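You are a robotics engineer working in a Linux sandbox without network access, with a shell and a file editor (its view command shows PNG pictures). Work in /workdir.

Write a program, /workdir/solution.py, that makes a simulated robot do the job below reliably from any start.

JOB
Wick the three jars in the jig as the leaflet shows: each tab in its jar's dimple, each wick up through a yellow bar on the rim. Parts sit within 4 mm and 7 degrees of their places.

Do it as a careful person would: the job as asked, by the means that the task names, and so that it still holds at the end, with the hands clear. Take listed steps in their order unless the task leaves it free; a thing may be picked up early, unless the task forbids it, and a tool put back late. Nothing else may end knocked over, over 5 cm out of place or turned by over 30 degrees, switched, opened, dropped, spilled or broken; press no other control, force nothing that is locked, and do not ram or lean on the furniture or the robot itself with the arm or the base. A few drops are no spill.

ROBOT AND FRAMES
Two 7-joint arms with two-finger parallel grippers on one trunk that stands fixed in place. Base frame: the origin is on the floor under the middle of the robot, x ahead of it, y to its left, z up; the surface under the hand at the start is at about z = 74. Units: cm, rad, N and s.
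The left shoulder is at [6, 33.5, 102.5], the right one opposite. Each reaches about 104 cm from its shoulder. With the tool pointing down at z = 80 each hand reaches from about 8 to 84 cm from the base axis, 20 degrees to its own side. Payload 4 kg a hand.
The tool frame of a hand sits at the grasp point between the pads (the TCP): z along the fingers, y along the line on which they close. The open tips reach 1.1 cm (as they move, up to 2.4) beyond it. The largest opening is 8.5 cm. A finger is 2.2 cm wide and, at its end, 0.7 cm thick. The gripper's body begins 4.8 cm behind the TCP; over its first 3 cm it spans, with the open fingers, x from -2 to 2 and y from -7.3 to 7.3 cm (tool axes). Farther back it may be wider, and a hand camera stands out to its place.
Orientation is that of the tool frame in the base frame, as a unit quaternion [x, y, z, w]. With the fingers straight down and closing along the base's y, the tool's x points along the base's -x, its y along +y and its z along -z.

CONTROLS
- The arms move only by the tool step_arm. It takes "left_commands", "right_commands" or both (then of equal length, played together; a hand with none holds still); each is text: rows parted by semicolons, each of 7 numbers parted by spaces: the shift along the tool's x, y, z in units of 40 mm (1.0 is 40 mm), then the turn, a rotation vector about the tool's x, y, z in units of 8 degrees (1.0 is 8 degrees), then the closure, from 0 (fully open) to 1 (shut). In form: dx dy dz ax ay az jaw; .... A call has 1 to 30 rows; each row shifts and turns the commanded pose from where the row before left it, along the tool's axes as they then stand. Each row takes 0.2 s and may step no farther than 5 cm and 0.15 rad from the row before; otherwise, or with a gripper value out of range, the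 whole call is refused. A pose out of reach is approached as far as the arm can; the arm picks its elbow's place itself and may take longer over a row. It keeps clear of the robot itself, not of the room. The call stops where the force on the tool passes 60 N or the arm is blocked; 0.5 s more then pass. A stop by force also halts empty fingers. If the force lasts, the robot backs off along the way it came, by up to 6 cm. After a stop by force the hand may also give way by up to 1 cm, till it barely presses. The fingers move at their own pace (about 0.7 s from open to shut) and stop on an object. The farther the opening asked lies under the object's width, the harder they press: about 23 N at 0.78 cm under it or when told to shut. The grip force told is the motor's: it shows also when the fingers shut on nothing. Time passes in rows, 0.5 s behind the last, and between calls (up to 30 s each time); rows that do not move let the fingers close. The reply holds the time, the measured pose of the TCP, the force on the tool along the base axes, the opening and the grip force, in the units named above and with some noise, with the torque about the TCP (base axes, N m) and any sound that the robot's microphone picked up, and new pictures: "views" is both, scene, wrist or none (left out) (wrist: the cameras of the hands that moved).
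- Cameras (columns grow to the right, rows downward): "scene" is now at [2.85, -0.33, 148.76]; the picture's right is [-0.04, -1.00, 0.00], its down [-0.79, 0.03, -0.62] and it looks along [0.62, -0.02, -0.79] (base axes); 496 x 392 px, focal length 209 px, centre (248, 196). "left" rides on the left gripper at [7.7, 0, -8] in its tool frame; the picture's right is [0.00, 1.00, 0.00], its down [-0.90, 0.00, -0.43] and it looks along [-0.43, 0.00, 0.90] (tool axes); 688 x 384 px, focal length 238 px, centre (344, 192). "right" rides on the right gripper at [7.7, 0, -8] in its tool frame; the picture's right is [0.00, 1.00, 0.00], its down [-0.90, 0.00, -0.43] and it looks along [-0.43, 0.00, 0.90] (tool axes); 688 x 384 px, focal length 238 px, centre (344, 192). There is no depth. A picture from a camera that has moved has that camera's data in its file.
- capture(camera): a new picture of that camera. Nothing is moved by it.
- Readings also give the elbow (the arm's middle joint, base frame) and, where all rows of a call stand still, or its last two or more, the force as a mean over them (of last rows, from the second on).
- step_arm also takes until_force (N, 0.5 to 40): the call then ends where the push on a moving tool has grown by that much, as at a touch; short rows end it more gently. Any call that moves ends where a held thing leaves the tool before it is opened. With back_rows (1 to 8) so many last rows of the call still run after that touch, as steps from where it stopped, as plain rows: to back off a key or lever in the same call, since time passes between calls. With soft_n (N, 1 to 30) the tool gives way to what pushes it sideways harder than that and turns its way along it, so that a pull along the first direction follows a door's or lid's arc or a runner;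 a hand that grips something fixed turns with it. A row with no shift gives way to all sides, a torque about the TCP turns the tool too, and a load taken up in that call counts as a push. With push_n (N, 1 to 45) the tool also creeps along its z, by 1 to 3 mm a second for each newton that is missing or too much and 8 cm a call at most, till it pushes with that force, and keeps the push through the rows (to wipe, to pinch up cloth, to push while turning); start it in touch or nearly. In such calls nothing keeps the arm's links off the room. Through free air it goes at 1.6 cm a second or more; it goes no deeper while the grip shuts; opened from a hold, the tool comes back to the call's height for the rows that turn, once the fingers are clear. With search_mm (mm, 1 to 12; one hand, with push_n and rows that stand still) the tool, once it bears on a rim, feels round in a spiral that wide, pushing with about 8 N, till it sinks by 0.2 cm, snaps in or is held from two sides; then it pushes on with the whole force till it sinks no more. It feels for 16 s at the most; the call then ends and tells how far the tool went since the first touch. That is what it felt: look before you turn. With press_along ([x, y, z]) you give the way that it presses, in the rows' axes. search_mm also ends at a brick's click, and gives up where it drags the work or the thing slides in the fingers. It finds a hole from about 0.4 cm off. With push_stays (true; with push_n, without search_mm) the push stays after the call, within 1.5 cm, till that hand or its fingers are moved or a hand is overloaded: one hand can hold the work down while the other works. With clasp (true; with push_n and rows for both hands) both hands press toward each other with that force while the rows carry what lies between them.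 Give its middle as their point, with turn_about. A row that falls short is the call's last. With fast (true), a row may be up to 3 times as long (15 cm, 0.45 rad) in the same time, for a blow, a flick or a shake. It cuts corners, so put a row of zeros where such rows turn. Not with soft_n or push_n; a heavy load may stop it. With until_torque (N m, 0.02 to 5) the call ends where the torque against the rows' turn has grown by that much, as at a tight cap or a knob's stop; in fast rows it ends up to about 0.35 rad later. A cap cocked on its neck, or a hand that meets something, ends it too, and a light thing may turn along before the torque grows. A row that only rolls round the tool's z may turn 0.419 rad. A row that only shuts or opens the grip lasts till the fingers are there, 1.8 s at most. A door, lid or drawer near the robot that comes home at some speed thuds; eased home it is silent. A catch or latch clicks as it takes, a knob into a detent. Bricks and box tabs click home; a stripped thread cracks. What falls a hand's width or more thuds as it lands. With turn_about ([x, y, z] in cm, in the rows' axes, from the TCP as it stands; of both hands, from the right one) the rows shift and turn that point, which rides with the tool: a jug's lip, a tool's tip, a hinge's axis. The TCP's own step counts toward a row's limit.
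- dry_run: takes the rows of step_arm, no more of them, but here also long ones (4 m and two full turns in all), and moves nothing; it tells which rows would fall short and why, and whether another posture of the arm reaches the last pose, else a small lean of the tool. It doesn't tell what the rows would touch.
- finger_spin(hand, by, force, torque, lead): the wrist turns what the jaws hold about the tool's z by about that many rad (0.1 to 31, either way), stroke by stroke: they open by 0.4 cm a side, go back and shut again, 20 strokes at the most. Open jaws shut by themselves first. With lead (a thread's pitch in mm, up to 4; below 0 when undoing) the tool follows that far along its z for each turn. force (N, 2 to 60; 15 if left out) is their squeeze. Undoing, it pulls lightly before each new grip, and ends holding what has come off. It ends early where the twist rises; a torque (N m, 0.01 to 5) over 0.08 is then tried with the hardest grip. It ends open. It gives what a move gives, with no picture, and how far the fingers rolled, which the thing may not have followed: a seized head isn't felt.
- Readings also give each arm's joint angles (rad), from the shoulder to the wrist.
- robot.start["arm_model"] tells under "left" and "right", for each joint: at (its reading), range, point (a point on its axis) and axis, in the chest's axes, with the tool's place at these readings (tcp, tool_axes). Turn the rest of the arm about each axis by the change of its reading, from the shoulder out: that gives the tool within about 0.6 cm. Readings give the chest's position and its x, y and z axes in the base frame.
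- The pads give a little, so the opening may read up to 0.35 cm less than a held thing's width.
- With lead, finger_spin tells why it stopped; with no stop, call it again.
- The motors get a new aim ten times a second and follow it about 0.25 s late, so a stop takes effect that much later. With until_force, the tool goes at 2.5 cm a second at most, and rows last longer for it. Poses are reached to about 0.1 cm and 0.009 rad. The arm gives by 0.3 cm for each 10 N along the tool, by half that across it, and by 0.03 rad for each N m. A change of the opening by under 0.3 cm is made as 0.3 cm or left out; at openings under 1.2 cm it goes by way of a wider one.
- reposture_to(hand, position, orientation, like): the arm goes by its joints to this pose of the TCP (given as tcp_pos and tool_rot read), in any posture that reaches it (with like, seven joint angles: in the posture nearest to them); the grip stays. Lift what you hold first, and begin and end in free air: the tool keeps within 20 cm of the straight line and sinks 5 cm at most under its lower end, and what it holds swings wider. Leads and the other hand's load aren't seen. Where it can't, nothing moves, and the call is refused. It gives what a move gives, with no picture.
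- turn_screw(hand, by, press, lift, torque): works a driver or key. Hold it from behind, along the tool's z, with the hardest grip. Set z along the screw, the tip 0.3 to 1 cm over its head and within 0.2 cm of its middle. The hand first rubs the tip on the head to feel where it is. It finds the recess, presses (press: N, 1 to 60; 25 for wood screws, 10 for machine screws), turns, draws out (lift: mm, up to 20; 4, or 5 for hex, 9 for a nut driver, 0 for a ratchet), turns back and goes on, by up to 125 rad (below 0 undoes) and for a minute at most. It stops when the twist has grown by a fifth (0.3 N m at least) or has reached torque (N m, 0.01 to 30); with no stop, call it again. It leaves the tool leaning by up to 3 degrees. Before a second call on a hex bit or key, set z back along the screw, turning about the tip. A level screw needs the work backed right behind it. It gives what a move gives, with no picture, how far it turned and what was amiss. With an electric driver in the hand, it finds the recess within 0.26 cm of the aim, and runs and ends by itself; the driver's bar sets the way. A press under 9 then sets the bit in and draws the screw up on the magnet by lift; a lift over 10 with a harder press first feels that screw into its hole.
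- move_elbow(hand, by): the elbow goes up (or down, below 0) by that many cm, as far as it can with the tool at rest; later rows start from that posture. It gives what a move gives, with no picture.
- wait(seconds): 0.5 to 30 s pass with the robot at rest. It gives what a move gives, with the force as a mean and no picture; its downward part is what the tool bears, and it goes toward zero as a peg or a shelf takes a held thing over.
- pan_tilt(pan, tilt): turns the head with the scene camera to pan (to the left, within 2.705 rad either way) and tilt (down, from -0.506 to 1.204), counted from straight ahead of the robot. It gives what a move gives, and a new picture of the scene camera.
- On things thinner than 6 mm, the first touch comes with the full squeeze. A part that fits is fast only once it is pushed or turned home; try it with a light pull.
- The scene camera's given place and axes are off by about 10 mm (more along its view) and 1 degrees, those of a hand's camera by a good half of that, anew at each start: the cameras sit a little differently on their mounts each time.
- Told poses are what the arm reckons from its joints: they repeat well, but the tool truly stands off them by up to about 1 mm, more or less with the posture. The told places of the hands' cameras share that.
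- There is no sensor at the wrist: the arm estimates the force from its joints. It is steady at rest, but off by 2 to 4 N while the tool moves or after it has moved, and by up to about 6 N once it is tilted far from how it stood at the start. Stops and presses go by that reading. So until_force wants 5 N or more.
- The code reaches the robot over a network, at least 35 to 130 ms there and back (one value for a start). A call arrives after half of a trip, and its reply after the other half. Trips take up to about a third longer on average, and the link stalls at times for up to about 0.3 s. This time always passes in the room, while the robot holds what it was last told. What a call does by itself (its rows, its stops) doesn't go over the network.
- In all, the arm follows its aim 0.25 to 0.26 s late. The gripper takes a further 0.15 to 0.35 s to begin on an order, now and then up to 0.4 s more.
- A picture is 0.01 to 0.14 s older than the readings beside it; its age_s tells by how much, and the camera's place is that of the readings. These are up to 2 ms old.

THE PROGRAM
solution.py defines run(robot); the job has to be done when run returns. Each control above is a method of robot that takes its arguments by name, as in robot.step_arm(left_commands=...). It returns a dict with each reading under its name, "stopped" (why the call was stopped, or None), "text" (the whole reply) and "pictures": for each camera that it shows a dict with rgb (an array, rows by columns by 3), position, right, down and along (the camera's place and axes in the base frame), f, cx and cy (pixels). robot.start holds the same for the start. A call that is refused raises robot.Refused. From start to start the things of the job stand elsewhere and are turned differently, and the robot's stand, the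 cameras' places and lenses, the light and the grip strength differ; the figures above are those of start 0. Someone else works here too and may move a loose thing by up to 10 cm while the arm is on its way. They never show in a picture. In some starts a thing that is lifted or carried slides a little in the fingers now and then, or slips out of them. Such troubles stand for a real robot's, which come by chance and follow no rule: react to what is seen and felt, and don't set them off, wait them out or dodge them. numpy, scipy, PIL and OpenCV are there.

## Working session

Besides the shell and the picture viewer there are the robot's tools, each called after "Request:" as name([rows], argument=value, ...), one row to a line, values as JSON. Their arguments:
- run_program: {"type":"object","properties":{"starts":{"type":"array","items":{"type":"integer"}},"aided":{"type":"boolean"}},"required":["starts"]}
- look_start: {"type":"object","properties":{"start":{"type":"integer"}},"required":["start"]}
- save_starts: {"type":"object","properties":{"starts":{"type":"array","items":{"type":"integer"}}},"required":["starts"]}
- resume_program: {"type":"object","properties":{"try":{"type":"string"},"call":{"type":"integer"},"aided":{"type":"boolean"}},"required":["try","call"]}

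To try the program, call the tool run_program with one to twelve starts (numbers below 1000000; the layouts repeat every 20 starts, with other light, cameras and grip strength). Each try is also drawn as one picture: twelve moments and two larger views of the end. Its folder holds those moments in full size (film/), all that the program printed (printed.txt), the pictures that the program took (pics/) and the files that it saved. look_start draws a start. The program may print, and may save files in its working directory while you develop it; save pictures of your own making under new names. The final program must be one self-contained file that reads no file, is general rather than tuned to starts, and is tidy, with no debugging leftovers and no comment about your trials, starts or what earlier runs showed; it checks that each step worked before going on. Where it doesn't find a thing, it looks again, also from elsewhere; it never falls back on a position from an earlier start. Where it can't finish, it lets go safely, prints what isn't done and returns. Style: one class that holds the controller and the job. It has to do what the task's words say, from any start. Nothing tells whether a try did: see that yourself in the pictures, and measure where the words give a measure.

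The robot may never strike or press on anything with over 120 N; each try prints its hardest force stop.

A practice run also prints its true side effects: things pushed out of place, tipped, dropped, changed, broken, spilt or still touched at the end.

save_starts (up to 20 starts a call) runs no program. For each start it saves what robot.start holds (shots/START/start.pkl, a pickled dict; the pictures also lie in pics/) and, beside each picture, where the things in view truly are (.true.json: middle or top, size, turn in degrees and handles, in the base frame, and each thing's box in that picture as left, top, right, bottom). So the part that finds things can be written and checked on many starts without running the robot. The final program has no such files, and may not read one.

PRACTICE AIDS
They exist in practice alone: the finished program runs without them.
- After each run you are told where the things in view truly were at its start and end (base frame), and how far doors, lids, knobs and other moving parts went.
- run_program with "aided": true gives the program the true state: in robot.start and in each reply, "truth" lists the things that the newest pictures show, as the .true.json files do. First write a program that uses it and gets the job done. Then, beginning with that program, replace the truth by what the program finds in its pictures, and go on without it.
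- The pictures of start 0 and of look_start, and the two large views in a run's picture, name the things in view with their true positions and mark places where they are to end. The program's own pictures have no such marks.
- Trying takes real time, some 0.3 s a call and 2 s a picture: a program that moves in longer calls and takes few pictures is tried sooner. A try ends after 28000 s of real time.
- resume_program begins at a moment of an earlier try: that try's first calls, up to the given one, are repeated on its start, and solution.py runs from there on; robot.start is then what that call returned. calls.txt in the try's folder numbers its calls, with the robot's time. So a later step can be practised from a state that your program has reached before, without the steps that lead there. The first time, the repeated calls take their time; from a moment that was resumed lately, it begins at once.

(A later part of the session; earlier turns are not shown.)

```bash
cd /workdir && cat src/c_motion.py
```

```text
class WickingJob:
    """Drives the two arms and does the job."""

    def __init__(self, robot):
        self.robot = robot
        self.reading = robot.start
        self.aim = {hand: self.pose(hand) for hand in HANDS}
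        self.gap = {hand: FULL_GAP for hand in HANDS}
        self.mount = {hand: np.zeros(6) for hand in HANDS}
        self.wood = {hand: np.zeros(3) for hand in HANDS}
        self.parked = set()
        self.load = None
        self.dice = np.random.default_rng(0)
        self.table = 74.0
        self.wall = -47.0
        self.things = []
        self.forgotten = []
        self.jig = None
        self.stations = [Record(slot=slot, parts={}, threaded=False, tries=dict.fromkeys(KINDS, 0))
                         for slot in (1, 0, -1)]

    # ------------------------------------------------------------------ kinematics

    def pose(self, hand):
        return (np.array(self.reading[hand + "_tcp_pos"], float),
                Rotation.from_quat(self.reading[hand + "_tool_rot"]).as_matrix())

    def joints(self, hand):
        return np.array(self.reading[hand + "_joint angles"], float)

    def forward(self, hand, q):
        """TCP, tool axes, joint points and joint axes for a batch of postures."""
        model = self.robot.start["arm_model"][hand]
        axes = np.tile(np.array(self.robot.start["chest axes"], float).T, (len(q), 1, 1))
        shift = np.tile(np.array(self.robot.start["chest position"], float), (len(q), 1))
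        points, directions = [], []
        for i in range(7):
            point, axis = np.array(model["point"][i]), unit(np.array(model["axis"][i]))
            points.append(axes @ point + shift)
            directions.append(axes @ axis)
            axes = axes @ turn(np.outer(q[:, i] - model["at"][i], axis))
            shift = points[-1] - axes @ point
        return (axes @ np.array(model["tcp"]) + shift, axes @ np.array(model["tool_axes"]).T,
                np.stack(points, 1), np.stack(directions, 1))

    def ik_step(self, hand, q, place, axes):
        """The least joint motion toward these poses, as the arm makes it, and what was missing."""
        tcp, now, points, directions = self.forward(hand, q)
        jacobian = np.concatenate([np.cross(directions, tcp[:, None] - points) / 100, directions], 2)
        miss = np.concatenate([(place - tcp) / 100, rotvec(axes @ now.transpose(0, 2, 1))], 1)
        square = jacobian.transpose(0, 2, 1) @ jacobian + 1e-5 * np.eye(6)
        step = (jacobian @ np.linalg.solve(square, miss[..., None]))[..., 0]
        step /= np.maximum(1, np.abs(step).max(1, keepdims=True) / 0.4)
        return q + step, np.linalg.norm(miss * [100, 100, 100, 20, 20, 20], axis=1)

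    def ease(self, hand, q):
        """Room left to joint limits, wall and other arm: 1 is plenty, 0 is none."""
        limits = np.array(self.robot.start["arm_model"][hand]["range"])
        tcp, axes, points, _ = self.forward(hand, q)
        room = np.minimum(q - limits[:, 0], limits[:, 1] - q).min(1)
        links = np.concatenate([points[:, 2:], (tcp - 6 * axes[:, :, 2])[:, None],
                                (tcp + axes @ [6.0, 0.0, -9.0])[:, None]], 1)
        other = HANDS[hand == "left"]
        far_tcp, _, far, _ = self.forward(other, self.joints(other)[None])
        far = np.concatenate([far[0, 2:], (far[0, 6:] + far_tcp) / 2, far_tcp])
        apart = np.linalg.norm(links[:, :, None] - far, axis=-1).min((1, 2))
        return np.min([(room - 0.05) / 0.35, (q[:, 3] - 0.3) / 0.5, (apart - 17) / 6,
                       (links[..., 1].min(1) - 8 - self.wall) / 5,
                       (points[:, 3, 2] - self.table - 25) / 10,
                       (points[:, 4:, 2].min(1) - self.table - 11) / 4, np.ones(len(q))], 0)

    def follow(self, hand, q, place, axes, steps):
        """Predict straight moves: the end postures, the least ease on the way, the joint travel."""
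        start, start_axes, _, _ = self.forward(hand, q)
        swing = rotvec(axes @ start_axes.transpose(0, 2, 1))
        least, travel = np.ones(len(q)), np.zeros(len(q))
        for share in [*np.linspace(0, 1, steps + 1)[1:], 1.0, 1.0]:
            after, miss = self.ik_step(hand, q, start + share * (place - start),
                                       turn(share * swing) @ start_axes)
            travel += np.linalg.norm(after - q, axis=1)
            q = after
            least = np.minimum(least, self.ease(hand, q))
        return q, np.where(miss < 0.2, least, -1 - miss), travel

    def postures(self, hand, place, axes):
        """Postures with the elbow swung to either side for each pose: (pose index, q, ease)."""
        model = self.robot.start["arm_model"][hand]
        sense = np.sign(model["axis"][0][2])
        swings = np.array([-0.7, -0.35, 0.0, 0.35, 0.7])
        index, swing = np.repeat(np.arange(len(place)), len(swings)), np.tile(swings, len(place))
        place, axes = place[index], axes[index]
        reach = place - 31 * axes[:, :, 2] - model["point"][1]
        bearing = np.arctan2(reach[:, 1], reach[:, 0])
        roll = wrap(np.arctan2(axes[:, 0, 1], -axes[:, 1, 1]) - bearing)
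        q = np.tile([0.0, 0.65, 0.0, 1.55, 0.0, 0.7, 0.0], (len(index), 1))
        q[:, 0], q[:, 2], q[:, 6] = sense * bearing + swing, 1.8 * swing, sense * roll
        for _ in range(16):
            q, miss = self.ik_step(hand, q, place, axes)
        q = wrap(q)
        return index, q, np.where(miss < 0.05, self.ease(hand, q), -1 - miss)

    def floor(self, points):
        """The height of the table, or of a tray's floor, under these points."""
        inside = [beside(tray, points) < 0 for tray in self.known("tray")]
        return self.table + TRAY_FLOOR * np.any([np.zeros(points.shape[:-1]), *inside], 0)

    def clearance(self, place, axes, gap, ignore=()):
        """The least distance of the hand, at each of these poses, from the room and the known things."""
        shape = hand_hull(gap)
        hull = place[:, None] + shape @ axes.transpose(0, 2, 1)
        above = (hull[..., 2] - self.floor(hull)) * np.where(shape[:, 2] > -2, 4.0, 0.5)
        least = np.minimum(above, hull[..., 1] - self.wall - 1).min(1)
        for thing in self.things:
            if not any(thing is other for other in ignore):
                least = np.minimum(least, distance_to(thing, hull).min(1))
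        return least

    def choose(self, hand, plans):
        """The best of these plans, with the posture to begin it in; None if the arm can follow none.

        A plan has a list of poses, joined by straight moves, and a cost of its own.
        """
        plans, best = sorted(plans, key=lambda plan: plan.cost), None
        for first in range(0, len(plans), 150):
            if best and best.total < plans[first].cost + 2.5:
                break
            for plan in self.rehearse(hand, plans[first:first + 150]):
                if best is None or plan.total < best.total:
                    best = plan
        return best

    def rehearse(self, hand, plans):
        """The plans that the arm can follow, once for each posture, with their whole cost."""
        legs = [(np.array([plan.poses[i][0] for plan in plans]),
                 np.array([plan.poses[i][1] for plan in plans])) for i in range(len(plans[0].poses))]
        index, first, least = self.postures(hand, *legs[0])
        q, travel = first, 0.3 * np.linalg.norm(first - self.joints(hand), axis=1)
        for before, (place, axes) in zip(legs, legs[1:]):
            index, first, least, q, travel = (a[least > 0] for a in (index, first, least, q, travel))
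            if not len(index):
                return []
            length = np.linalg.norm(place - before[0], axis=1).max()
            swing = np.linalg.norm(rotvec(axes @ before[1].transpose(0, 2, 1)), axis=1).max()
            q, ease, moved = self.follow(hand, q, place[index], axes[index],
                                         int(max(length / 4, swing / 0.2)) + 1)
            least, travel = np.minimum(least, ease), travel + moved
        return [Record(**vars(plans[index[i]]), posture=first[i],
                       total=plans[index[i]].cost + 6 * (1 - least[i]) ** 2 + 0.4 * travel[i])
                for i in np.flatnonzero(least > 0)]

    # ------------------------------------------------------------------ motion

    def send(self, hand, rows, **options):
        """Play rows of (shift, turn) in the tool's axes, with the opening last asked for."""
        jaw = float(np.clip(1 - self.gap[hand] / FULL_GAP, 0, 1))
        text = "; ".join(" ".join(f"{v:.5f}" for v in (*shift / 4, *swing / (8 * DEG), jaw))
                         for shift, swing in rows)
        self.reading = self.robot.step_arm(**{hand + "_commands": text}, **options)
        return self.reading["stopped"]

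    def move(self, hand, place, axes=None, step=4.0, **options):
        """Go straight to a pose; tells why the move was stopped, if it was."""
        start, start_axes = self.aim[hand]
        place, axes = np.array(place, float), start_axes if axes is None else axes
        swing = rotvec(start_axes.T @ axes)
        if np.linalg.norm([*(place - start), *(10 * swing)]) < 0.01:
            return None
        count = int(max(np.linalg.norm(place - start) / step, np.linalg.norm(swing) / 0.14)) + 1
        rows = [((start_axes @ turn(swing * k / count)).T @ (place - start) / count, swing / count)
                for k in range(count)]
        stopped = None
        while rows and not stopped:
            stopped, rows = self.send(hand, rows[:30], **options), rows[30:]
        reached, reached_axes = self.pose(hand)
        if not stopped and (np.linalg.norm(reached - place) > 0.6
                            or np.linalg.norm(rotvec(reached_axes.T @ axes)) > 2.5 * DEG):
            stopped = "the arm fell short"
        self.aim[hand] = (reached, reached_axes) if stopped else (place, axes)
        return stopped

    def set_gap(self, hand, gap):
        """Open or shut the fingers; gives the opening that they then have."""
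        self.gap[hand] = gap
        self.send(hand, [(np.zeros(3), np.zeros(3))])
        return self.reading[hand + "_finger_gap"]

    def rise(self, hand):
        """Go straight up until the fingers are above everything on the table."""
        place = self.aim[hand][0]
        if place[2] < self.table + TRAVEL_HEIGHT - 0.5:
            self.move(hand, [*place[:2], self.table + TRAVEL_HEIGHT], step=3.0)

    def home(self, hand, out=0.0):
        axes = tool_axes(0.0, 5 * DEG)
        plans = [Record(poses=[(np.array([42 - less / 2, SIDE[hand] * (28 + out - less), self.table + 27]),
                                axes)], cost=less) for less in (0, 4, 8, 12)]
        return self.choose(hand, plans)

    def swing_is_clear(self, hand, posture):
        """Whether the arm can go by its joints to a posture without coming near anything."""
        q = np.linspace(self.joints(hand), posture, 12)
        place, axes, _, _ = self.forward(hand, q)
        ease = self.ease(hand, q)
        return ease.min() >= min(ease[0], 0) - 0.1 and self.clearance(place, axes, FULL_GAP)[1:].min() > 1

    def travel(self, hand, plan):
        """Bring the empty hand to a plan's first pose, if need be by way of a pose high and near."""
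        self.rise(hand)
        self.parked.discard(hand)
        for stop in ([] if self.swing_is_clear(hand, plan.posture) else [self.home(hand)]) + [plan]:
            if stop is None:
                continue
            place, axes = stop.poses[0]
            try:
                self.reading = self.robot.reposture_to(
                    hand=hand, position=[float(v) for v in place], like=[float(v) for v in stop.posture],
                    orientation=[float(v) for v in Rotation.from_matrix(axes).as_quat()])
            except self.robot.Refused:
                return False
            arrived = not self.reading["stopped"] and np.linalg.norm(self.pose(hand)[0] - place) < 0.6
            self.aim[hand] = (place, axes) if arrived else self.pose(hand)
            if not arrived:
                return False
        return True

    def park(self, hand):
        plan = self.home(hand, 18.0 if hand == "left" else 4.0)
        if hand not in self.parked and plan and self.travel(hand, plan):
            self.parked.add(hand)
```

```bash
cd /workdir && cat src/d_look.py
```

```text
    # ------------------------------------------------------------------ looking

    def known(self, kind):
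        return [thing for thing in self.things if thing.kind == kind]

    def loose(self, kind):
        """The known parts of a kind that are not in their places."""
        return [part for part in self.known(kind)
                if not any(station.parts.get(kind) is part for station in self.stations)]

    def note(self, kind, at, axes, misses=0):
        self.things.append(Record(kind=kind, at=at, axes=axes, misses=misses))
        return self.things[-1]

    def forget(self, *things):
        self.things = [thing for thing in self.things if not any(thing is other for other in things)]

    def look(self, hand):
        self.send(hand, [(np.zeros(3), np.zeros(3))] * 2, views="wrist")
        view = make_view(self.reading["pictures"][hand], self.mount[hand], self.pose(hand),
                         self.reading[hand + "_finger_gap"])
        return tint(hide_hand(view, 2 if self.load else 4), self.wood[hand])

    def tour(self, hand, centre, vantages=VANTAGES):
        """Views of the table round a point, from several sides."""
        side, views = SIDE[hand], []
        inward = unit(np.array([58.0, 20.0 * side, centre[2] + 1e-3]) - centre) * [1, 1, 0]
        self.set_gap(hand, FULL_GAP)
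        for heading, lean, (x, y, z) in vantages:
            plans = []
            for shift, swing in itertools.product((0, 4, 8, 12), (0, -25, 25, -50, 50)):
                axes = tool_axes((heading * side + swing) * DEG, lean * DEG)
                place = centre + [x, y * side, z] + shift * inward - axes @ CAMERA
                if self.clearance(place[None], axes[None], FULL_GAP)[0] > 2:
                    plans.append(Record(poses=[(place, axes)], cost=shift / 4 + abs(swing) / 25))
            plan = self.choose(hand, plans)
            if plan and self.travel(hand, plan):
                views.append(self.look(hand))
        return views

    def glance(self, hand):
        """Two slanting views of what the hand has just let go of, from above it."""
        (place, axes), views = self.aim[hand], []
        for angle in (135, 225, 180, 100, 260, 50, 310):
            there = place + 9 * level(bearing(np.cross(UP, axes[:, 1])) + angle * DEG)
            if (self.follow(hand, self.joints(hand)[None], there, axes, 5)[1][0] > 0
                    and self.clearance(np.linspace(self.aim[hand][0], there, 6), axes[None], FULL_GAP).min() > 1):
                self.move(hand, there)
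                views.append(self.look(hand))
            if len(views) == 2:
                break
        return views or [self.look(hand)]

    def survey(self, hand):
        """Find the tray on a hand's side, calibrate that hand's camera over it, and find the parts."""
        side = SIDE[hand]
        for x, y in ((53, 22), (58, 34), (58, 10), (44, 22)):
            views = self.tour(hand, np.array([x, y * side, self.table]), OVERVIEW)
            if not views:
                continue
            self.wood[hand] = wood_colour(views, self.table)
            trays = [tray for tray in find_trays([tint(views[0], self.wood[hand])], self.table)
                     if side * tray[0][1] > 0]
            if not trays:
                continue
            tray, yaw = trays[-(side > 0)]
            if hand == "right":
                self.find_room(views, tray)
            centre = tray - [4, 3 * side, 0]
            views += self.tour(hand, centre)
            if len(views) < 4:
                continue
            self.mount[hand], specks, misfit = calibrate(views, centre, self.table + TRAY_FLOOR)
            on_tray = np.linalg.norm(specks - tray, axis=1) < 10
            if misfit > 0.4 or on_tray.sum() < 15:
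                self.mount[hand] = np.zeros(6)
                continue
            table = np.percentile(specks[on_tray, 2], 15) - TRAY_FLOOR
            if abs(table - self.table) > 0.3:
                self.table = table
            self.wood[hand] = wood_colour(views, self.table)
            views = [tint(view, self.wood[hand]) for view in views]
            tray, yaw = next((new for new in find_trays(views, self.table) if np.linalg.norm(new[0] - tray) < 5),
                             (tray, yaw))
            self.note("tray", tray, spin(yaw))
            if not self.locate_jig(hand, views):
                return False
            for kind in KINDS:
                if HAND_FOR[kind] == hand:
                    self.scan(kind, views, centre)
                    if len(self.known(kind)) < 3:
                        self.search(hand, kind, centre)
            return True
        return False

    def find_room(self, views, tray):
        """The wall to the right of the right tray, and the leaflet behind the middle of the table."""
        at, _, score = find_border(views, tray - [0, 16, 0], -np.pi / 2, 30, 36, edge)
        self.wall = at[1] + 1 if score > 0.45 else tray[1] - 28
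        at, yaw, score = find_border(views, np.array([68, tray[1] + 22, self.table]), 0.0, 25, 14, to_paper)
        self.forget(*self.known("leaflet"))
        if score > 0.4:
            self.note("leaflet", at + [-0.5, 6, 0], spin(yaw))

    def follow_trays(self, views, centre):
        """Note where a tray near this point now stands, if it has been moved."""
        for at, yaw in find_trays(views, self.table):
            tray = min(self.known("tray"), key=lambda tray: np.linalg.norm(tray.at - at))
            moved = np.linalg.norm(tray.at - at) + 10 * abs(wrap(yaw - bearing(tray.axes[:, 0]), np.pi))
            if 1.5 < moved < 25 and np.linalg.norm(at - centre) < 20:
                tray.at, tray.axes = at, spin(yaw)

    def locate_jig(self, hand, views):
        """Find the jig anywhere between the trays; what stands in it is taken to have gone with it."""
        for y in (0, 10, -10, None):
            empty = [station.slot for station in self.stations if not station.parts]
            filled = [station.slot for station in self.stations if station.parts]
            at, axes, score = find_jig(views, self.table, (60, 2), (18, 24), empty, filled)
            if score > 0.5:
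                self.jig = self.jig or self.note("jig", at, axes)
                self.shift_jig(at, axes)
                return True
            if y is None:
                return False
            views = self.tour(hand, np.array([60.0, y, self.table]))

    def shift_jig(self, at, axes):
        swing, before = spin(bearing(axes[:, 0]) - bearing(self.jig.axes[:, 0])), self.jig.at
        for thing in [self.jig, *(part for station in self.stations for part in station.parts.values())]:
            thing.at, thing.axes = at + swing @ (thing.at - before), swing @ thing.axes

    def refit_jig(self, views):
        empty = [station.slot for station in self.stations if not station.parts]
        spread = np.array([0.4, 0.4, 0, 0, 0, 0.03]) / (2 if len(views) == 1 else 1)
        at, axes, score = fit_contours(views, jig_contours(empty), self.jig.at, self.jig.axes, spread)
        if score > 0.42:
            self.shift_jig(at, axes)
        return score > 0.42

    def refit(self, part, views, contours=None, least=0.48):
        """Follow a part's small shifts over the table; tells whether it is still seen there."""
        fallen = tilt(part.axes) > 45 * DEG
        if part.kind == "bar":
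            fits = [fit_bar(views, part.at, part.axes, (1, 1, 0, 0, 0, 0.3))]
            if not self.load:
                rolled = resting_bars(views, middle(part), bearing(part.axes[:, 0]), self.support(middle(part)))
                fits += [(at, axes, score - 0.1) for at, axes, score in rolled]
            at, axes, score = best_of(fits)
        else:
            shape = wick_contours if part.kind == "wick" else jar_contours if fallen else rim_contours
            at, axes, score = fit_contours(views, contours or shape(), part.at, part.axes,
                                           (0.5, 0.5, 0, 0, 0, 0.1 * fallen))
            score += 0.3 * label_shows(views, at, axes) - 0.1 if shape is jar_contours else 0.0
        if score > (0.72 if part.kind == "bar" else least):
            part.at, part.axes = at, axes
        return score > least

    def footing(self, points):
        """The height at which an upright jar or wick would stand at these points."""
        height = np.where(beside(self.jig, points) < 0, heights(self.jig)[1], self.floor(points))
        for station in self.stations:
            seat = self.seat("jar", station)
            inside = np.linalg.norm((points - seat)[..., :2], axis=-1) < 2.0
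            height = np.where(inside, seat[2] + (DIMPLE_FLOOR + 0.2) * bool(station.parts), height)
        return height

    def support(self, spot):
        """The height of what a bar with its middle near this spot most likely rests on."""
        tops = [heights(thing)[1] for thing in (self.jig, *self.known("jar")) if beside(thing, spot) < 0]
        return min([self.floor(spot), *tops, *(top - BAR_FEET for top in tops[1:])],
                   key=lambda height: abs(height + 0.9 - spot[2]))

    def scan(self, kind, views, centre, half=18.0):
        """Find anew the loose parts of a kind round a point."""
        def take(fits, least):
            found = [Record(kind=kind, at=at, axes=axes, score=score) for at, axes, score in fits]
            for part in found:
                part.misses = max((old.misses for old in self.forgotten if old.kind == kind
                                   and np.linalg.norm(middle(old) - middle(part)) < 1.5), default=0)
                aside = np.abs(middle(part) - centre)[:2].max()
                part.score -= 0.02 * max(0, part.misses - 2) + 0.015 * max(0, aside - 13)
            for part in sorted(found, key=lambda part: -part.score):
                if (part.score > least and len(self.known(kind)) < 3
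                        and all(distance_to(other, middle(part)) > apart for other in self.known(kind))
                        and all(distance_to(other, middle(part)) > 0.5 for other in self.known("leaflet"))):
                    self.note(kind, part.at, part.axes, part.misses)

        apart = {"jar": 2.2, "wick": 0.5, "bar": 0.4}[kind]
        before = [part for part in self.loose(kind) if np.abs(middle(part) - centre)[:2].max() < half - 4]
        self.forget(*before)
        self.forgotten += before
        points = grid(centre, half, 0.2, self.table)
        points[..., 2] = self.footing(points)
        if kind == "bar":
            take(find_bars(views, centre, half, self.table, self.support), 0.6)
        elif kind == "jar":
            take(find_upright(views, rim_contours, points), 0.48)
            if len(self.known(kind)) < 3:
                take(find_fallen_jars(views, centre, half, self.table), 0.62)
        else:
            take(find_upright(views, wick_contours, points), 0.5)
            if len(self.known(kind)) < 3:
                take(find_fallen_wicks(views, centre, half, self.table), 0.56)

    def search(self, hand, kind, near):
        """Look for the parts of a kind, first round a point and then farther afield."""
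        near = np.array([*near[:2], self.table])
        farther = [np.array([x, y * SIDE[hand], self.table]) for x in (44, 66) for y in (-14, 12, 36)]
        for centre in [near, *sorted(farther, key=lambda spot: np.linalg.norm(spot - near))]:
            views = self.tour(hand, centre)
            if len(views) >= 3:
                self.follow_trays(views, centre)
                self.scan(kind, views, centre)
                if len(self.known(kind)) == 3:
                    return

    # ------------------------------------------------------------------ checking

    def seat(self, kind, station):
        """Where a part of this kind belongs at a station."""
        if kind == "jar":
            return self.jig.at + self.jig.axes @ [station.slot * POCKET_PITCH, 0, POCKET_FLOOR]
        return station.parts["jar"].at + UP * (DIMPLE_FLOOR if kind == "wick" else JAR_HEIGHT - BAR_FEET)

    def jar_is_seated(self, station, views):
        jar = station.parts["jar"]
        return self.refit(jar, views, least=0.45) and np.linalg.norm(jar.at - self.seat("jar", station)) < 0.5

    def wick_is_seated(self, station, views):
        wick, seat = station.parts["wick"], self.seat("wick", station)
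        wick.at, wick.axes, _ = fit_contours(views, wick_contours(), seat, np.eye(3), (0.3, 0.3, 0, 0.1, 0.1, 0))
        return (trace(views, stick_contours(), wick.at[None], wick.axes)[0] > 0.4
                and np.linalg.norm(wick.at - seat) < 0.33 and tilt(wick.axes) < 5 * DEG)

    def bar_is_seated(self, station, views):
        bar, seat = station.parts["bar"], self.seat("bar", station)
        across = self.jig.axes @ spin(np.pi / 2)
        bar.at, bar.axes, score = fit_bar(views, seat, across, (0.5, 0.5, 0.1, 0.03, 0.03, 0.2))
        under = bar.at + self.seat("wick", station) - seat
        tip = fit_contours(views, stick_contours(16, 6.8), under, np.eye(3), (0.12, 0.12, 0, 0, 0, 0))[2]
        station.threaded = station.threaded or tip > 0.35
        return (score > 0.6 and station.threaded and np.linalg.norm(bar.at - seat) < 0.37
                and abs(bar.axes[2, 0]) < 3 * DEG and abs(bar.axes[:, 0] @ self.jig.axes[:, 0]) < 6 * DEG)

    def judge(self, station, views):
        """Whether a station's topmost part is in its place; None if these views don't show."""
        kind = KINDS[len(station.parts) - 1]
        height = {"jar": JAR_HEIGHT, "wick": 5.0, "bar": 1.0}[kind]
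        spots = self.seat(kind, station) + circle(2.0, height, 8)[0]
        views = [view for view in views if in_sight(view, spots).mean() > 0.8]
        if not views:
            return None
        if kind != "jar":
            self.refit(station.parts["jar"], views)
        test = {"jar": self.jar_is_seated, "wick": self.wick_is_seated, "bar": self.bar_is_seated}[kind]
        return test(station, views)

    def verify(self, hand, station, views):
        """Check a station's topmost part, in doubt from closer by; one that is amiss is loose again."""
        if not station.parts or self.strays(station) or self.judge(station, views):
            return True
        views = self.tour(hand, self.seat("jar", station), INSPECTION)
        if len(views) < 2 or self.judge(station, views):
            return True
        station.parts.popitem()
        return False

    def strays(self, station):
        """The loose parts that are in the way at a station, the highest first."""
        seat = self.seat("jar", station)
        near = [part for kind in KINDS for part in self.loose(kind)
                if distance_to(part, np.array([*seat[:2], middle(part)[2]])) < JAR_RADIUS + 0.5]
        return sorted(near, key=lambda part: (part.kind != "bar", -middle(part)[2]))

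    def inspect(self, hand):
        """Look the whole jig over; tells whether all that was placed is still in its place."""
        self.park(HANDS[hand == "left"])
        views = self.tour(hand, self.jig.at, INSPECTION)
        if len(views) >= 2 and not self.refit_jig(views):
            self.locate_jig(hand, views)
        for station in self.stations:
            kind = KINDS[len(station.parts) - 1]
            if not self.verify(hand, station, views):
                self.search(hand, kind, self.seat("jar", station))
                return False
        return True
```

```bash
cd /workdir && cat src/e_job.py; cat src/z_log.py; cat ok.py
```

```text
    # ------------------------------------------------------------------ planning a carry

    def grips(self, part, frame, leans, any_way):
        """Ways to take a part from above; the leans are those of the tool once `frame` stands upright.

        With `any_way`, grips off centre or by the very tips count too.
        """
        standing = tilt(part.axes) < 45 * DEG
        for heading, lean in itertools.product(np.arange(0, 360, 90 if part.kind == "bar" else 30) * DEG, leans):
            axes = frame @ tool_axes(heading, lean)
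            if axes[2, 2] > -0.4 or abs(axes[2, 1]) > 0.5:
                continue
            if part.kind != "bar" and abs(axes[:, 1] @ part.axes[:, 2]) > 0.1:
                continue
            if part.kind == "jar":
                ways = [(part.at + part.axes[:, 2] * (4.8 if standing else 3.2), 2 * JAR_RADIUS, 0.0)]
            elif part.kind == "wick" and standing:
                ahead = 1.1 * np.cos(lean) + 2.4 * np.sin(lean) - 0.85
                ways = [(part.at + frame @ ((WICK_LENGTH + 0.2) * UP - ahead * level(heading)), WICK_WIDTH,
                         1.0 * (lean > 30 * DEG))]
            elif part.kind == "wick":
                ways = self.fallen_wick_grips(part, axes)
            else:
                ways = self.bar_grips(part, axes, any_way)
            for place, width, cost in ways:
                gap = min(FULL_GAP, max(width + (2.0 if part.kind == "jar" else 1.6), 3.0))
                yield Record(place=place, axes=axes, heading=heading, width=width, gap=gap,
                             cost=cost + 2 * abs(lean - 25 * DEG) + abs(axes[2, 1]))

    def low_place(self, spot, axes, width, lift, back=0.0):
        """Where the TCP goes to take a spot, with the lowest corner of the pads just above its support."""
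        slant = np.arctan2(axes[2, 0], -axes[2, 2])
        tip, sin, cos = tip_reach(width), np.sin(abs(slant)), np.cos(slant)
        ahead = tip * sin - 1.1 * cos + np.clip(0.75 / np.tan(2 * abs(slant) + 1e-6), -1.0, 1.0)
        way = np.sign(slant) * unit(np.cross(UP, axes[:, 1]))
        support = max(self.floor(spot), spot[2] - 0.8)
        return np.array([*spot[:2], support + lift + 1.1 * sin + tip * cos]) - (ahead + back) * way

    def fallen_wick_grips(self, wick, axes):
        for along in (3.6, 2.6, 4.8, 6.2, 7.6):
            spot = wick.at + along * wick.axes[:, 2]
            if spot[2] > self.floor(spot) + 0.35:
                yield self.low_place(spot, axes, WICK_WIDTH, 0.15), WICK_WIDTH, 0.5 * abs(along - 3.6)

    def bar_grips(self, bar, axes, any_way):
        """Grips on a bar's ends or sides. The tips alone stay off the table when it is turned over."""
        by_ends = abs(axes[:, 1] @ bar.axes[:, 0]) > 0.7
        width = 2 * BAR_HALF[int(not by_ends)]
        offsets = [(0, 0), (0, 0.35), (0, 0.7)] if by_ends else [(0, 0), (-1.4, 0), (1.4, 0), (-2.6, 0), (2.6, 0)]
        for lift, (along, back) in itertools.product((0.25, 0.6, 1.0), offsets if any_way else offsets[:1]):
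            place = self.low_place(middle(bar) + along * bar.axes[:, 0], axes, width, lift, back)
            x, _, z = ((bar.at + BAR_END @ bar.axes.T - place) @ axes).T
            if not back or np.mean((np.abs(x) < 1.1) & (z < tip_reach(width))) > 0.3:
                yield place, width, 5 * (lift - 0.25) + back + 0.5 * abs(along) + 0.5 * (not by_ends)

    def room_for(self, grip, part):
        """How much room the hand has as it takes a part; where that is too little, it opens less."""
        for gap in (grip.gap, min(grip.gap, grip.width + 0.9)):
            grip.gap, room = gap, min(self.clearance(grip.place[None], grip.axes[None], opening, [part])[0]
                                      for opening in (gap, grip.width))
            if room >= 0.15:
                break
            grip.cost += 2
        return room

    def carry_heights(self, part, foot):
        """How low a part's foot can pass at first, for what share of the straight way, and how high after."""
        way = np.linspace(middle(part), foot, 41) * [1, 1, 0]
        reach = {"jar": 5.2, "wick": 3.0, "bar": 8.0}[part.kind]
        tops = [heights(thing)[1] * (distance_to(thing, way + middle(thing)[2] * UP) < reach)
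                for thing in self.things if thing is not part and thing.kind != "leaflet"]
        need = np.maximum.accumulate(np.max(tops, 0).clip(max(self.table + TRAY_LIP, heights(part)[0]))) + 1
        step = np.argmax(np.arange(41) * (need[-1] - need))
        return need[step], step / 40, need[-1]

    def plan_carry(self, hand, part, goals, frame, leans, any_way=True):
        """The best way to carry a part to one of the goals: (foot, yaw of `frame` there, cost)."""
        feet, yaws, costs = (np.array(column) for column in zip(*goals))
        swings = spin(yaws) @ frame.T
        costs[np.linalg.norm(rotvec(swings), axis=1) > 160 * DEG] = np.inf
        middles = feet + UP * half_height(part.kind, frame.T @ part.axes)
        profiles = [self.carry_heights(part, foot) for foot in feet]
        extra = 4.0 * (tilt(frame) > 40 * DEG)
        under = [wick for wick in self.known("wick") if np.linalg.norm((wick.at - feet[0])[:2]) < 1]
        plans = []
        for grip in self.grips(part, frame, leans, any_way):
            room = self.room_for(grip, part)
            places, ends = middles + swings @ (grip.place - middle(part)), swings @ grip.axes
            lowest = places[0, 2] + tip_reach(grip.width) * ends[0, 2, 2] - 1.1 * abs(ends[0, 2, 0])
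            fall = max(0.0, self.table + 0.1 - lowest)
            if room < 0.15 or fall > (0.35 if tilt(frame.T @ part.axes) < 45 * DEG else 0.7):
                continue
            places = places + fall * UP
            rooms = self.clearance(places, ends, min(FULL_GAP, grip.width + 1.2), [part, *under])
            totals = (costs + grip.cost + 2 * max(0, 1 - room) + 2 * np.maximum(0, 0.8 - rooms) + 4 * fall
                      + self.dice.uniform(0, min(part.misses, 3)))
            if part.kind != "bar":
                totals += 0.8 * np.abs(np.sin(grip.heading + yaws - bearing(self.jig.axes[:, 0])))
            hover = np.array([*grip.place[:2], max(self.table + TRAVEL_HEIGHT, grip.place[2] + 8)])
            start = grip.place + UP * (extra - heights(part)[0])
            for i in np.flatnonzero(np.isfinite(totals) & (rooms > 0.3)):
                (low, share, high), end = profiles[i], places[i] + UP * (extra - feet[i, 2])
                between, halfway = start + share * (end - start), turn(share * rotvec(swings[i])) @ grip.axes
                poses = [(hover, grip.axes), (grip.place, grip.axes), (start + low * UP, grip.axes),
                         (between + low * UP, halfway), (between + high * UP, halfway),
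                         (end + high * UP, ends[i]), (places[i], ends[i])]
                plans.append(Record(poses=poses, cost=totals[i], grip=grip, foot=feet[i]))
        return self.choose(hand, plans)

    def plan_seating(self, hand, part, station):
        if tilt(part.axes) > 10 * DEG:
            return None
        yaws = bearing(self.jig.axes[:, 0]) + np.arange(90, 450, 180 if part.kind == "bar" else 30) * DEG
        goals = [(self.seat(part.kind, station), yaw, 0.0) for yaw in yaws]
        return self.plan_carry(hand, part, goals, part.axes, np.array([15, 25, 35]) * DEG, any_way=False)

    def free_spots(self, hand, part):
        """Places on the bare table in front of the trays, the nearest to a part first."""
        spots = grid((45, 16 * SIDE[hand]), (8, 20), 4.0, self.table).reshape(-1, 3)
        room = np.min([spots[:, 1] - self.wall - 8, *(distance_to(thing, spots + UP) for thing in self.things
                                                      if thing is not part)], 0)
        chosen = []
        for spot in sorted(spots[room > 6], key=lambda spot: np.linalg.norm(spot - part.at)):
            if all(np.linalg.norm(spot - other) > 9 for other in chosen):
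                chosen.append(spot)
        return chosen[:5]

    def plan_righting(self, hand, part):
        """A way to stand a part on the bare table, a bar turned as it will be needed.

        A bar on its back is turned on to its side first.
        """
        frames = [part.axes]
        if part.kind == "bar" and tilt(part.axes) > 125 * DEG:
            frames = [part.axes @ turn([sense * np.pi / 2, 0, 0]) for sense in (-1, 1)]
        across = bearing(self.jig.axes[:, 1])
        goals = [(spot, across + off, 0.03 * np.linalg.norm(spot - part.at) + 3 * abs(np.sin(off)) * (part.kind == "bar"))
                 for spot in self.free_spots(hand, part) for off in np.arange(0, 360, 30) * DEG]
        plans = [self.plan_carry(hand, part, goals, frame, np.arange(-55, 80, 10) * DEG)
                 for frame in frames if goals]
        return min(filter(None, plans), key=lambda plan: plan.total, default=None)

    def plan_shifting(self, hand, part):
        """A way to lay a fallen part down elsewhere, so that it can be righted from there."""
        if tilt(part.axes) < 45 * DEG:
            return None
        frame = spin(bearing(part.axes[:, 2 if abs(part.axes[2, 2]) < 0.7 else 1]))
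        (at, axes), spots = (part.at, part.axes), self.free_spots(hand, part)
        for off, spot in itertools.product((135, -45, 90, -90), spots):
            yaw = -SIDE[hand] * off * DEG
            plan = self.plan_carry(hand, part, [(spot, yaw, 0.0)], frame, np.arange(-25, 40, 10) * DEG)
            part.axes = spin(yaw) @ frame.T @ axes
            part.at = spot + UP * half_height(part.kind, axes) - part.axes[:, 2] * BODIES[part.kind][2] / 2
            helps = plan and self.plan_righting(hand, part)
            part.at, part.axes = at, axes
            if helps:
                return plan
        return None

    def plan_nudging(self, hand, part):
        """A way to push a part lengthwise, with shut fingers, out of a place where it can't be gripped."""
        low, lengths = max(heights(part)[0], self.floor(middle(part))), np.arange(0, 18, 0.5)
        centre, points = (spots * [1, 1, 0] + (low + 0.6) * UP for spots in (middle(part), outline(part)))
        long, plans = part.axes[:, 0 if part.kind == "bar" else 2], []
        for way in level(bearing(long) + np.arange(0, 360, 20) * DEG):
            forward = way @ long if part.kind == "wick" else abs(way @ long)
            if forward < 0.85 and abs(long[2]) < 0.7:
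                continue
            shifts = np.outer(lengths, way)
            room = np.min([distance_to(thing, points + shifts[:, None]).min(1)
                           for thing in self.things if thing is not part], 0)
            worth = np.minimum(room, 4) - 0.04 * (lengths + np.abs(centre + shifts - [50, 0, low]).sum(1))
            worth[(np.minimum.accumulate(room) < min(room[0], 0.4) - 0.3) | (lengths < 3)] = -np.inf
            behind = centre - way * (((centre - points) @ way).max() + 2.0)
            for heading, lean, aside in itertools.product(range(4), (-25, 0, 20, 40), (0, -0.5, 0.5)):
                axes = tool_axes(bearing(way) + heading * np.pi / 2, lean * DEG)
                start = (behind + aside * np.cross(UP, way) + (1.1 * abs(axes[2, 0]) - 0.35) * UP
                         - tip_reach(0.0) * axes[:, 2])
                end = start + shifts[worth.argmax()] + way
                if (np.isfinite(worth.max()) and self.clearance(start[None], axes[None], 0.0)[0] > 0.1
                        and self.clearance(np.linspace(start, end, 9), axes[None], 0.0, [part]).min() > 0.15):
                    poses = [(place, axes) for place in (start + (TRAVEL_HEIGHT - 2) * UP, start, end)]
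                    plans.append(Record(poses=poses, cost=abs(aside) - worth.max() - 5 * forward))
        return self.choose(hand, plans)

    # ------------------------------------------------------------------ handling

    def nudge(self, hand, part, plan):
        """Push a part gently along the table, and look where it has got to."""
        _, (start, axes), (end, _) = plan.poses
        if self.travel(hand, plan):
            self.set_gap(hand, 0.0)
            if not self.move(hand, start, axes, step=1.0, until_force=6):
                self.move(hand, end, axes, step=0.5, until_force=8)
                part.at = part.at + self.aim[hand][0] - start
        self.rise(hand)
        self.search(hand, part.kind, middle(part))

    def fetch(self, hand, part, plan):
        """Come down on a part, following it by eye, and grip it.

        Tells whether it is held; None if it is seen to lie otherwise than was planned for.
        """
        grip, (at, axes) = plan.grip, (part.at, part.axes)
        if not self.travel(hand, plan):
            return False
        near = max(heights(part)[1] + 3.5 - grip.place[2], 3.0)
        for rise, options in ((near, {}), (0.0, {"step": 1.5, "until_force": 8}), (0.0, {"step": 0.5})):
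            view = self.look(hand)
            spots = part.at + line((0, 0, 0), BODIES[part.kind][2] * UP, 6)[0] @ part.axes.T
            gone = in_sight(view, spots).mean() > 0.8 and not self.refit(part, [view])
            if gone and part.misses < 2 and tilt(part.axes) < 45 * DEG:
                return False
            swing = part.axes @ axes.T
            if np.linalg.norm(part.at - at) > 0.8 or np.linalg.norm(rotvec(swing)) > 8 * DEG:
                return None
            if self.gap[hand] != grip.gap:
                self.set_gap(hand, grip.gap)
            if self.move(hand, part.at + swing @ (grip.place - at) + rise * UP, swing @ grip.axes, **options):
                return False
        self.set_gap(hand, max(0.0, grip.width - 0.8))
        self.load = Record(hand=hand, part=part, width=grip.width, slid=0.0, sag=0.0)
        return self.holds()

    def holds(self):
        gap = self.reading[self.load.hand + "_finger_gap"]
        return abs(gap - self.load.width) < min(0.35, self.load.width / 2)

    def haul(self, place, axes=None, **options):
        """Move the hand with its load; tells whether it still has it and nothing was in the way."""
        hand, part = self.load.hand, self.load.part
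        before, before_axes = self.aim[hand]
        stopped = self.move(hand, place, axes, **{"step": 3.0, **options})
        swing = self.aim[hand][1] @ before_axes.T
        part.at, part.axes = self.aim[hand][0] + swing @ (part.at - before), swing @ part.axes
        return self.holds() and (not stopped or "until_force" in options)

    def convey(self, place, axes):
        """Move the load sideways; a jar goes in short legs, as one that sank could drag things along."""
        part, (start, start_axes) = self.load.part, self.aim[self.load.hand]
        if part.kind != "jar" or tilt(part.axes) > 10 * DEG:
            return self.haul(place, axes)
        swing, legs = rotvec(axes @ start_axes.T), int(np.ceil(np.linalg.norm(place - start) / 4))
        return all(self.hangs_true(self.look(self.load.hand))
                   and self.haul(start + share * (place - start), turn(share * swing) @ start_axes)
< truncated lines 247-267 >
... pads; gives the view."""
        load, part = self.load, self.load.part
        view, seen = self.look(load.hand), Record(**vars(part))
        contours = tab_contours() if part.kind == "wick" else None
        if contours and in_sight(view, part.at + contours[0][0][0]).mean() < 0.4:
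            return view
        if self.refit(seen, [view], contours):
            way = unit(np.cross(UP, self.aim[load.hand][1][:, 1]))
            slide = (seen.at - part.at) @ way
            if abs(load.slid + slide) < 0.8 and np.linalg.norm(seen.at - part.at - slide * way) < 0.45:
                part.at, load.slid = part.at + slide * way, load.slid + slide
        return view

    def take_aim(self, station):
        """Look at the load and at the station under it; tells whether both are as expected."""
        view = self.watch_load()
        found = self.refit_jig([view])
        if self.load.part.kind == "wick":
            found = self.refit(station.parts["jar"], [view], least=0.55) or found
        return self.hangs_true(view) and found

    def touch_down(self, spot):
        """Lower the load on to a spot; tells how far above it the load comes to rest."""
        part = self.load.part
        rests = self.bring([*spot[:2], part.at[2]]) and self.bring(spot - UP, step=0.4, until_force=6)
        return part.at[2] - spot[2] if rests else np.inf

    def lower_into(self, station):
        """Lower the load until it rests in its seat; where it rests too high, feel round for the seat."""
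        part = self.load.part
        entries, slack = {"jar": ((2.2,), 0.65), "wick": ((1.4,), 0.22), "bar": ((4.6, 1.3), 0.35)}[part.kind]
        for entry in entries:
            if not (self.take_aim(station)
                    and self.bring(self.seat(part.kind, station) + entry * UP, step=1.0, until_force=6)):
                return False
        if not self.take_aim(station):
            return False
        seat = self.seat(part.kind, station)
        shifts = ((0, 0), (0, 1), (0, -1), (1, 0), (-1, 0))
        spots, highs = [seat + 0.25 * self.jig.axes[:, :2] @ shift for shift in shifts], []
        for spot in spots:
            highs.append(self.touch_down(spot))
            if highs[-1] < slack or highs[-1] < min(highs[0] - 0.25, slack + 0.3):
                return True
            if not (np.isfinite(highs[-1]) and self.bring(part.at + 0.8 * UP)):
                return False
        highs[0] -= 0.15
        return min(highs) < slack + 0.3 and np.isfinite(self.touch_down(spots[np.argmin(highs)]))

    def let_go(self):
        """Open the fingers and rise clear of what they held."""
        hand, self.load, width = self.load.hand, None, self.load.width
        self.set_gap(hand, min(FULL_GAP, width + 1.3))
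        self.rise(hand)
        self.set_gap(hand, FULL_GAP)

    def lower_to_rest(self):
        """Lower the load until it touches something; tells how far above the table that is."""
        part = self.load.part
        if self.holds():
            self.haul(self.aim[self.load.hand][0] - UP * (heights(part)[0] - self.table + 0.6),
                      step=0.4, until_force=5)
        return heights(part)[0] - self.table

    def put_down(self):
        """Set the load down at the nearest place that proves free, or else where it is."""
        hand, part, sag = self.load.hand, self.load.part, self.load.sag
        for spot in self.free_spots(hand, part):
            place, axes = self.aim[hand]
            down = place + spot - [*middle(part)[:2], heights(part)[0]]
            above = down + UP * (self.carry_heights(part, spot)[2] - self.table + sag)
            if (self.holds() and self.follow(hand, self.joints(hand)[None], above, axes, 12)[1][0] > 0
                    and self.clearance((down + 0.6 * UP)[None], axes[None], self.load.width, [part])[0] > 0
                    and self.haul([*place[:2], max(place[2], above[2])]) and self.haul(above)
                    and self.lower_to_rest() < 0.9 + sag):
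                break
        else:
            self.lower_to_rest()
        self.let_go()

    def accept(self, hand, part, station, views=()):
        """Count a part as placed at a station, if it is seen to be seated there."""
        part.at = np.array([*part.at[:2], self.seat(part.kind, station)[2]])
        station.parts[part.kind], station.threaded = part, False
        if views:
            self.refit_jig(views)
        return self.verify(hand, station, views)

    def carry(self, hand, part, plan, station=None):
        """Carry a part to a station or to the bare table; tells whether it is then seen seated."""
        held = self.fetch(hand, part, plan)
        lifted, across, raised, over = plan.poses[2:6]
        arrived = held and self.haul(*lifted, step=0.6) and self.convey(*across) and self.haul(*raised)
        if arrived and station and part.kind != "jar":
            self.watch_load()
        arrived = arrived and self.convey(*over)
        if arrived and station and self.lower_into(station):
            self.let_go()
            if self.accept(hand, part, station, self.glance(hand)):
                return True
        elif arrived and not station and self.lower_to_rest() < 0.9:
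            self.let_go()
        elif self.load:
            self.put_down()
        part.misses += 1
        self.rise(hand)
        if held is not None or part.misses > 2:
            self.search(hand, part.kind, middle(part))
        return False

    # ------------------------------------------------------------------ the job

    def tackle(self, kind, station):
        """Take one step toward having a part of this kind at a station; tells whether it is now there."""
        seat, strays = self.seat(kind, station), self.strays(station)
        hand = HAND_FOR[strays[0].kind if strays else kind]
        self.park(HANDS[hand == "left"])
        if not strays and not self.loose(kind):
            self.search(hand, kind, seat - [6, -16 * SIDE[hand], 0])
        parts = strays[:1] or sorted(self.loose(kind), key=lambda part: (
            part.misses, self.carry_heights(part, seat)[2], np.linalg.norm(part.at - seat)))
        for part in strays[:1]:
            if (part.kind == kind and part.misses < 2 and tilt(part.axes) < 10 * DEG
                    and np.linalg.norm(part.at - seat) < 0.6):
                part.misses += 2
                return self.accept(hand, part, station)
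        for part in [] if strays else parts:
            plan = self.plan_seating(hand, part, station)
            if plan:
                return self.carry(hand, part, plan, station)
        for part in parts:
            plan = self.plan_righting(hand, part) or self.plan_shifting(hand, part)
            if plan:
                return self.carry(hand, part, plan)
        for part in parts:
            plan = self.plan_nudging(hand, part)
            if plan:
                self.nudge(hand, part, plan)
                return False
        station.tries[kind] += TRIES // 2
        return False

    def next_step(self):
        """All jars, then all wicks, then all bars, each first to the pocket farthest from their side."""
        for done, kind in enumerate(KINDS):
            source = np.array([62.0, 35.0 * SIDE[HAND_FOR[kind]], self.table])
            for station in sorted(self.stations, key=lambda s: -np.linalg.norm(self.seat("jar", s) - source)):
                if len(station.parts) == done and station.tries[kind] < TRIES:
                    return kind, station
        return None, None

    def work(self):
        for hand in ("right", "left"):
            self.park(HANDS[hand == "left"])
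            if not self.survey(hand):
                print(f"The things on the {hand} were not found.")
                return
        checked_by = None
        while True:
            kind, station = self.next_step()
            hand = HAND_FOR.get(kind, "right")
            if checked_by != hand or kind is None:
                checked_by = hand if self.inspect(hand) else None
                if checked_by and kind is None:
                    return
            else:
                station.tries[kind] += 1
                if not self.tackle(kind, station):
                    checked_by = None

    def finish(self):
        """Let go safely, take the hands clear and tell what is left undone."""
        if self.load:
            self.put_down()
        for hand in HANDS:
            self.park(hand)
        for station, name in zip(self.stations, ("far", "middle", "near")):
            for kind in KINDS[len(station.parts):]:
                print(f"Not done: the {kind} at the {name} pocket.")


def run(robot):
    job = WickingJob(robot)
    try:
        job.work()
    except robot.Refused as refusal:
        print("The robot refused a call:", refusal)
    finally:
        job.finish()


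# ---- development logging (not part of the final program)
import pickle,time
class Rec:
    def __init__(s,r): s.r=r; s.start=r.start; s.Refused=r.Refused; s.log=[]; s.n=0; s.add(r.start); s.truth=r.start.get('truth')
    def add(s,o):
        if o.get('pictures'):
            s.truth=o.get('truth'); s.log.append(dict({k:v for k,v in o.items() if k not in('pictures','text')},tag='/'.join(STACK[-2:]),n=s.n,pics={c:{k:v for k,v in p.items() if k!='rgb'} for c,p in o['pictures'].items()}))
    def __getattr__(s,n):
        def f(**kw):
            s.n+=1
            try: o=getattr(s.r,n)(**kw)
            except s.Refused as e: say('!REFUSED',n,str(e)[:150]); raise
            s.add(o)
            if o.get('stopped') and 'as much as was asked' not in o['stopped']: say('!STOP',n,o['stopped'][:80])
            if 'heard' in o['text']: say('!SOUND',o['text'].split('heard')[1][:20].split('\n')[0])
            return o
        return f
STACK=[]; LOG=open('trace.txt','w'); JOB=[]
def fmt(x):
    if isinstance(x,Record):
        if hasattr(x,'kind'): return f'{x.kind}{fmt(x.at)}t{tilt(x.axes)/DEG:.0f}y{bearing(x.axes[:,0])/DEG:.0f}'
        if hasattr(x,'slot'): return f'slot{x.slot}'
        if hasattr(x,'grip'): g=x.grip; b=x.poses[-1][1]; return f'plan(w{g.width} A{bearing(np.cross(UP,g.axes[:,1]))/DEG:.0f} l{np.arctan2(g.axes[2,0],-g.axes[2,2])/DEG:.0f} B{bearing(np.cross(UP,b[:,1]))/DEG:.0f} l{np.arctan2(b[2,0],-b[2,2])/DEG:.0f} to{fmt(x.foot)} c{x.cost:.1f}/{x.total:.1f})'
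        return 'R'+(fmt(x.poses[1][0])+fmt(x.poses[2][0]) if hasattr(x,'poses') and len(x.poses)==3 else '')
    if isinstance(x,np.ndarray): return f'<t{tilt(x)/DEG:.1f}y{bearing(x[:,0])/DEG:.1f}>' if x.shape==(3,3) else '['+' '.join(f'{v:.2f}' for v in x)+']' if x.ndim==1 and len(x)<8 else 'A'
    if isinstance(x,(float,np.floating)): return f'{x:.2f}'
    if isinstance(x,tuple): return '('+' '.join(map(fmt,x))+')'
    if isinstance(x,list): return f'#{len(x)}' if not x or not isinstance(x[0],tuple) or len(x[0])!=3 or not isinstance(x[0][2],float) else ' '.join(map(fmt,sorted(x,key=lambda f:-f[2])[:5]))
    return str(x)
def say(*a):
    j=JOB[0]; t=f"{j.robot.n} t{j.reading['time']:.0f} "+' '*len(STACK)+' '.join(map(str,a)); LOG.write(t+'\n'); LOG.flush()
    if str(a[0])[0]=='!': print(' '.join(t.replace('.00','').replace('right ','').replace('!','').replace('=plan_','').split(' c')[0].split())[:110])
def logged(f,name,enter=False,loud=lambda a,r:False):
    def g(*a,**k):
        b=[x for x in a if not isinstance(x,WickingJob)]
        if enter: say(('!' if name=='put_down' and a[0].holds() else '')+name,*map(fmt,b))
        STACK.append(name)
        try: r=f(*a,**k)
        finally: STACK.pop()
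        if not enter or r is not None: say(('!' if loud(b,r) else '')+'='+name,*([] if enter else [fmt(x) for x in b if isinstance(x,(Record,str))]),fmt(r))
        return r
    return g
_note=WickingJob.note
def note(s,kind,at,axes,*a):
    r=_note(s,kind,at,axes,*a)
    if 'search' in STACK and kind in KINDS:
        T=[t for l in s.robot.log[-5:] for t in l.get('truth') or [] if t['name'].endswith(kind)]; t=min(T,key=lambda t:np.linalg.norm(t['centre']-middle(r)),default=None)
        if t and (abs(t['tilt']-tilt(axes)/DEG)>10 or np.linalg.norm(t['centre']-middle(r))>.5): say('!SEEN',kind,fmt(middle(r)),f't{tilt(axes)/DEG:.0f} true',t['centre'],t['tilt'])
    return r
WickingJob.note=note
for n in 'survey search scan carry fetch lower_into put_down inspect locate_jig tackle glance tour'.split(): setattr(WickingJob,n,logged(getattr(WickingJob,n),n,True,lambda a,r,n=n:r is False and n not in('carry','tackle')))
for n in 'plan_seating plan_righting plan_shifting plan_nudging jar_is_seated wick_is_seated bar_is_seated note take_aim hangs_true travel touch_down'.split(): setattr(WickingJob,n,logged(getattr(WickingJob,n),n,False,(lambda a,r:r is not None and 'plan_shifting' not in STACK) if n in('plan_righting','plan_shifting','plan_nudging') else lambda a,r:r is not None and not r))
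def top(f,name):
    g=logged(f,name)
    return lambda *a,**k:(f if STACK and STACK[-1].startswith('find_') else g)(*a,**k)
for n in 'fit_contours fit_bar find_upright find_bars find_fallen_wicks find_fallen_jars find_jig find_border calibrate'.split(): globals()[n]=top(globals()[n],n)
_bring=WickingJob.bring
def bring(s,foot,**k):
    r=_bring(s,foot,**k); say('bring',fmt(np.array(foot)),'->',fmt(s.load.part.at),k.get('until_force',''),r); return r
WickingJob.bring=bring
_init=WickingJob.__init__
def init(s,r): _init(s,r); JOB[:]=[s]
WickingJob.__init__=init
_run=run
def run(robot):
    robot=Rec(robot)
    try: _run(robot)
    finally: pickle.dump((robot.log,JOB[0].mount,JOB[0].wood),open('log2.pkl','wb'))
# verdict + history of moves of jig/trays from the logged truth
import sys,pickle,glob,numpy as np
for run in sorted(sum((glob.glob(f'runs/{a}') for a in sys.argv[1:]),[])):
    log=pickle.load(open(f'{run}/log2.pkl','rb'))[0]; last={}; ev=[]
    for r in log:
        for t in r.get('truth') or []:
            if t['name'] in('jar jig','jar tray','wick tray'):
                c=np.array([*t['centre'][:2],t['yaw']])
                if t['name'] in last and np.abs(c-last[t['name']][1]).max()>1.01: ev.append(f"{t['name']} {last[t['name']][0]}..{r['n']} by {np.round(c-last[t['name']][1],1)}")
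                last[t['name']]=r['n'],c
    x,y,a=last['jar jig'][1]; a=np.radians(a); worst={}
    for s in(-1,0,1):
        p=np.array([x,y])+8.5*s*np.array([np.cos(a),np.sin(a)])
        for name,z in(('candle jar',78.1),('tabbed wick',80.1),('centring bar',81.3)):
            t=next((t for r in log[::-1] for t in r.get('truth') or [] if t['name']==name and np.linalg.norm(t['centre'][:2]-p)<2),None)
            e=(9,9,99,99) if t is None else (np.linalg.norm(t['centre'][:2]-p),abs(t['centre'][2]-z),t['tilt'],abs((t['yaw']-np.degrees(a))%180-90)*('bar' in name))
            worst[name]=np.maximum(worst.get(name,0),e)
    print(run[5:],*(f"{k.split()[1]} xy{v[0]:.2f} z{v[1]:.1f} t{v[2]:.0f}"+(f" y{v[3]:.0f}" if 'bar' in k else '')+' |' for k,v in worst.items()),'; '.join(ev))
```

```bash
cd /workdir && sed -n 240,272p src/e_job.py; ls runs | tail -30
```

```text
        """Move the load sideways; a jar goes in short legs, as one that sank could drag things along."""
        part, (start, start_axes) = self.load.part, self.aim[self.load.hand]
        if part.kind != "jar" or tilt(part.axes) > 10 * DEG:
            return self.haul(place, axes)
        swing, legs = rotvec(axes @ start_axes.T), int(np.ceil(np.linalg.norm(place - start) / 4))
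        return all(self.hangs_true(self.look(self.load.hand))
                   and self.haul(start + share * (place - start), turn(share * swing) @ start_axes)
                   for share in np.linspace(0, 1, legs + 1)[1:])

    def bring(self, foot, **options):
        """Move the load's foot to a place, a bar squarely across the jig."""
        part, (place, axes) = self.load.part, self.aim[self.load.hand]
        off = wrap(bearing(self.jig.axes[:, 1]) - bearing(part.axes[:, 0]), np.pi)
        swing = spin(off if part.kind == "bar" else 0.0)
        return self.haul(foot + swing @ (place - part.at), swing @ axes, **options)

    def hangs_true(self, view):
        """Whether the load is still held, and a jar has not sunk between the pads."""
        part, drops = self.load.part, np.arange(0, 2.5, 0.4)
        if part.kind == "jar":
            scores = [fit_contours([view], dark_rim_contours(), part.at - drop * UP, part.axes,
                                   (0.3, 0.3, 0, 0, 0, 0))[2] - 0.03 * drop for drop in drops]
            if drops[np.argmax(scores)] > 1:
                self.load.sag = drops[-1]
        return self.holds() and not self.load.sag

    def watch_load(self):
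        """Look how far the load has slid between the pads; gives the view."""
        load, part = self.load, self.load.part
        view, seen = self.look(load.hand), Record(**vars(part))
        contours = tab_contours() if part.kind == "wick" else None
        if contours and in_sight(view, part.at + contours[0][0][0]).mean() < 0.4:
            return view
014_start101
014_start102
014_start103
014_start104
014_start106
015_start100
015_start101
015_start102
015_start103
015_start108
015_start117
016_start5
018_start12
018_start5
019_start105
019_start112
019_start117
019_start15
020_start100
020_start101
020_start107
020_start109
020_start111
020_start117
021_start100
021_start109
021_start110
021_start113
022_start108
022_start111
```

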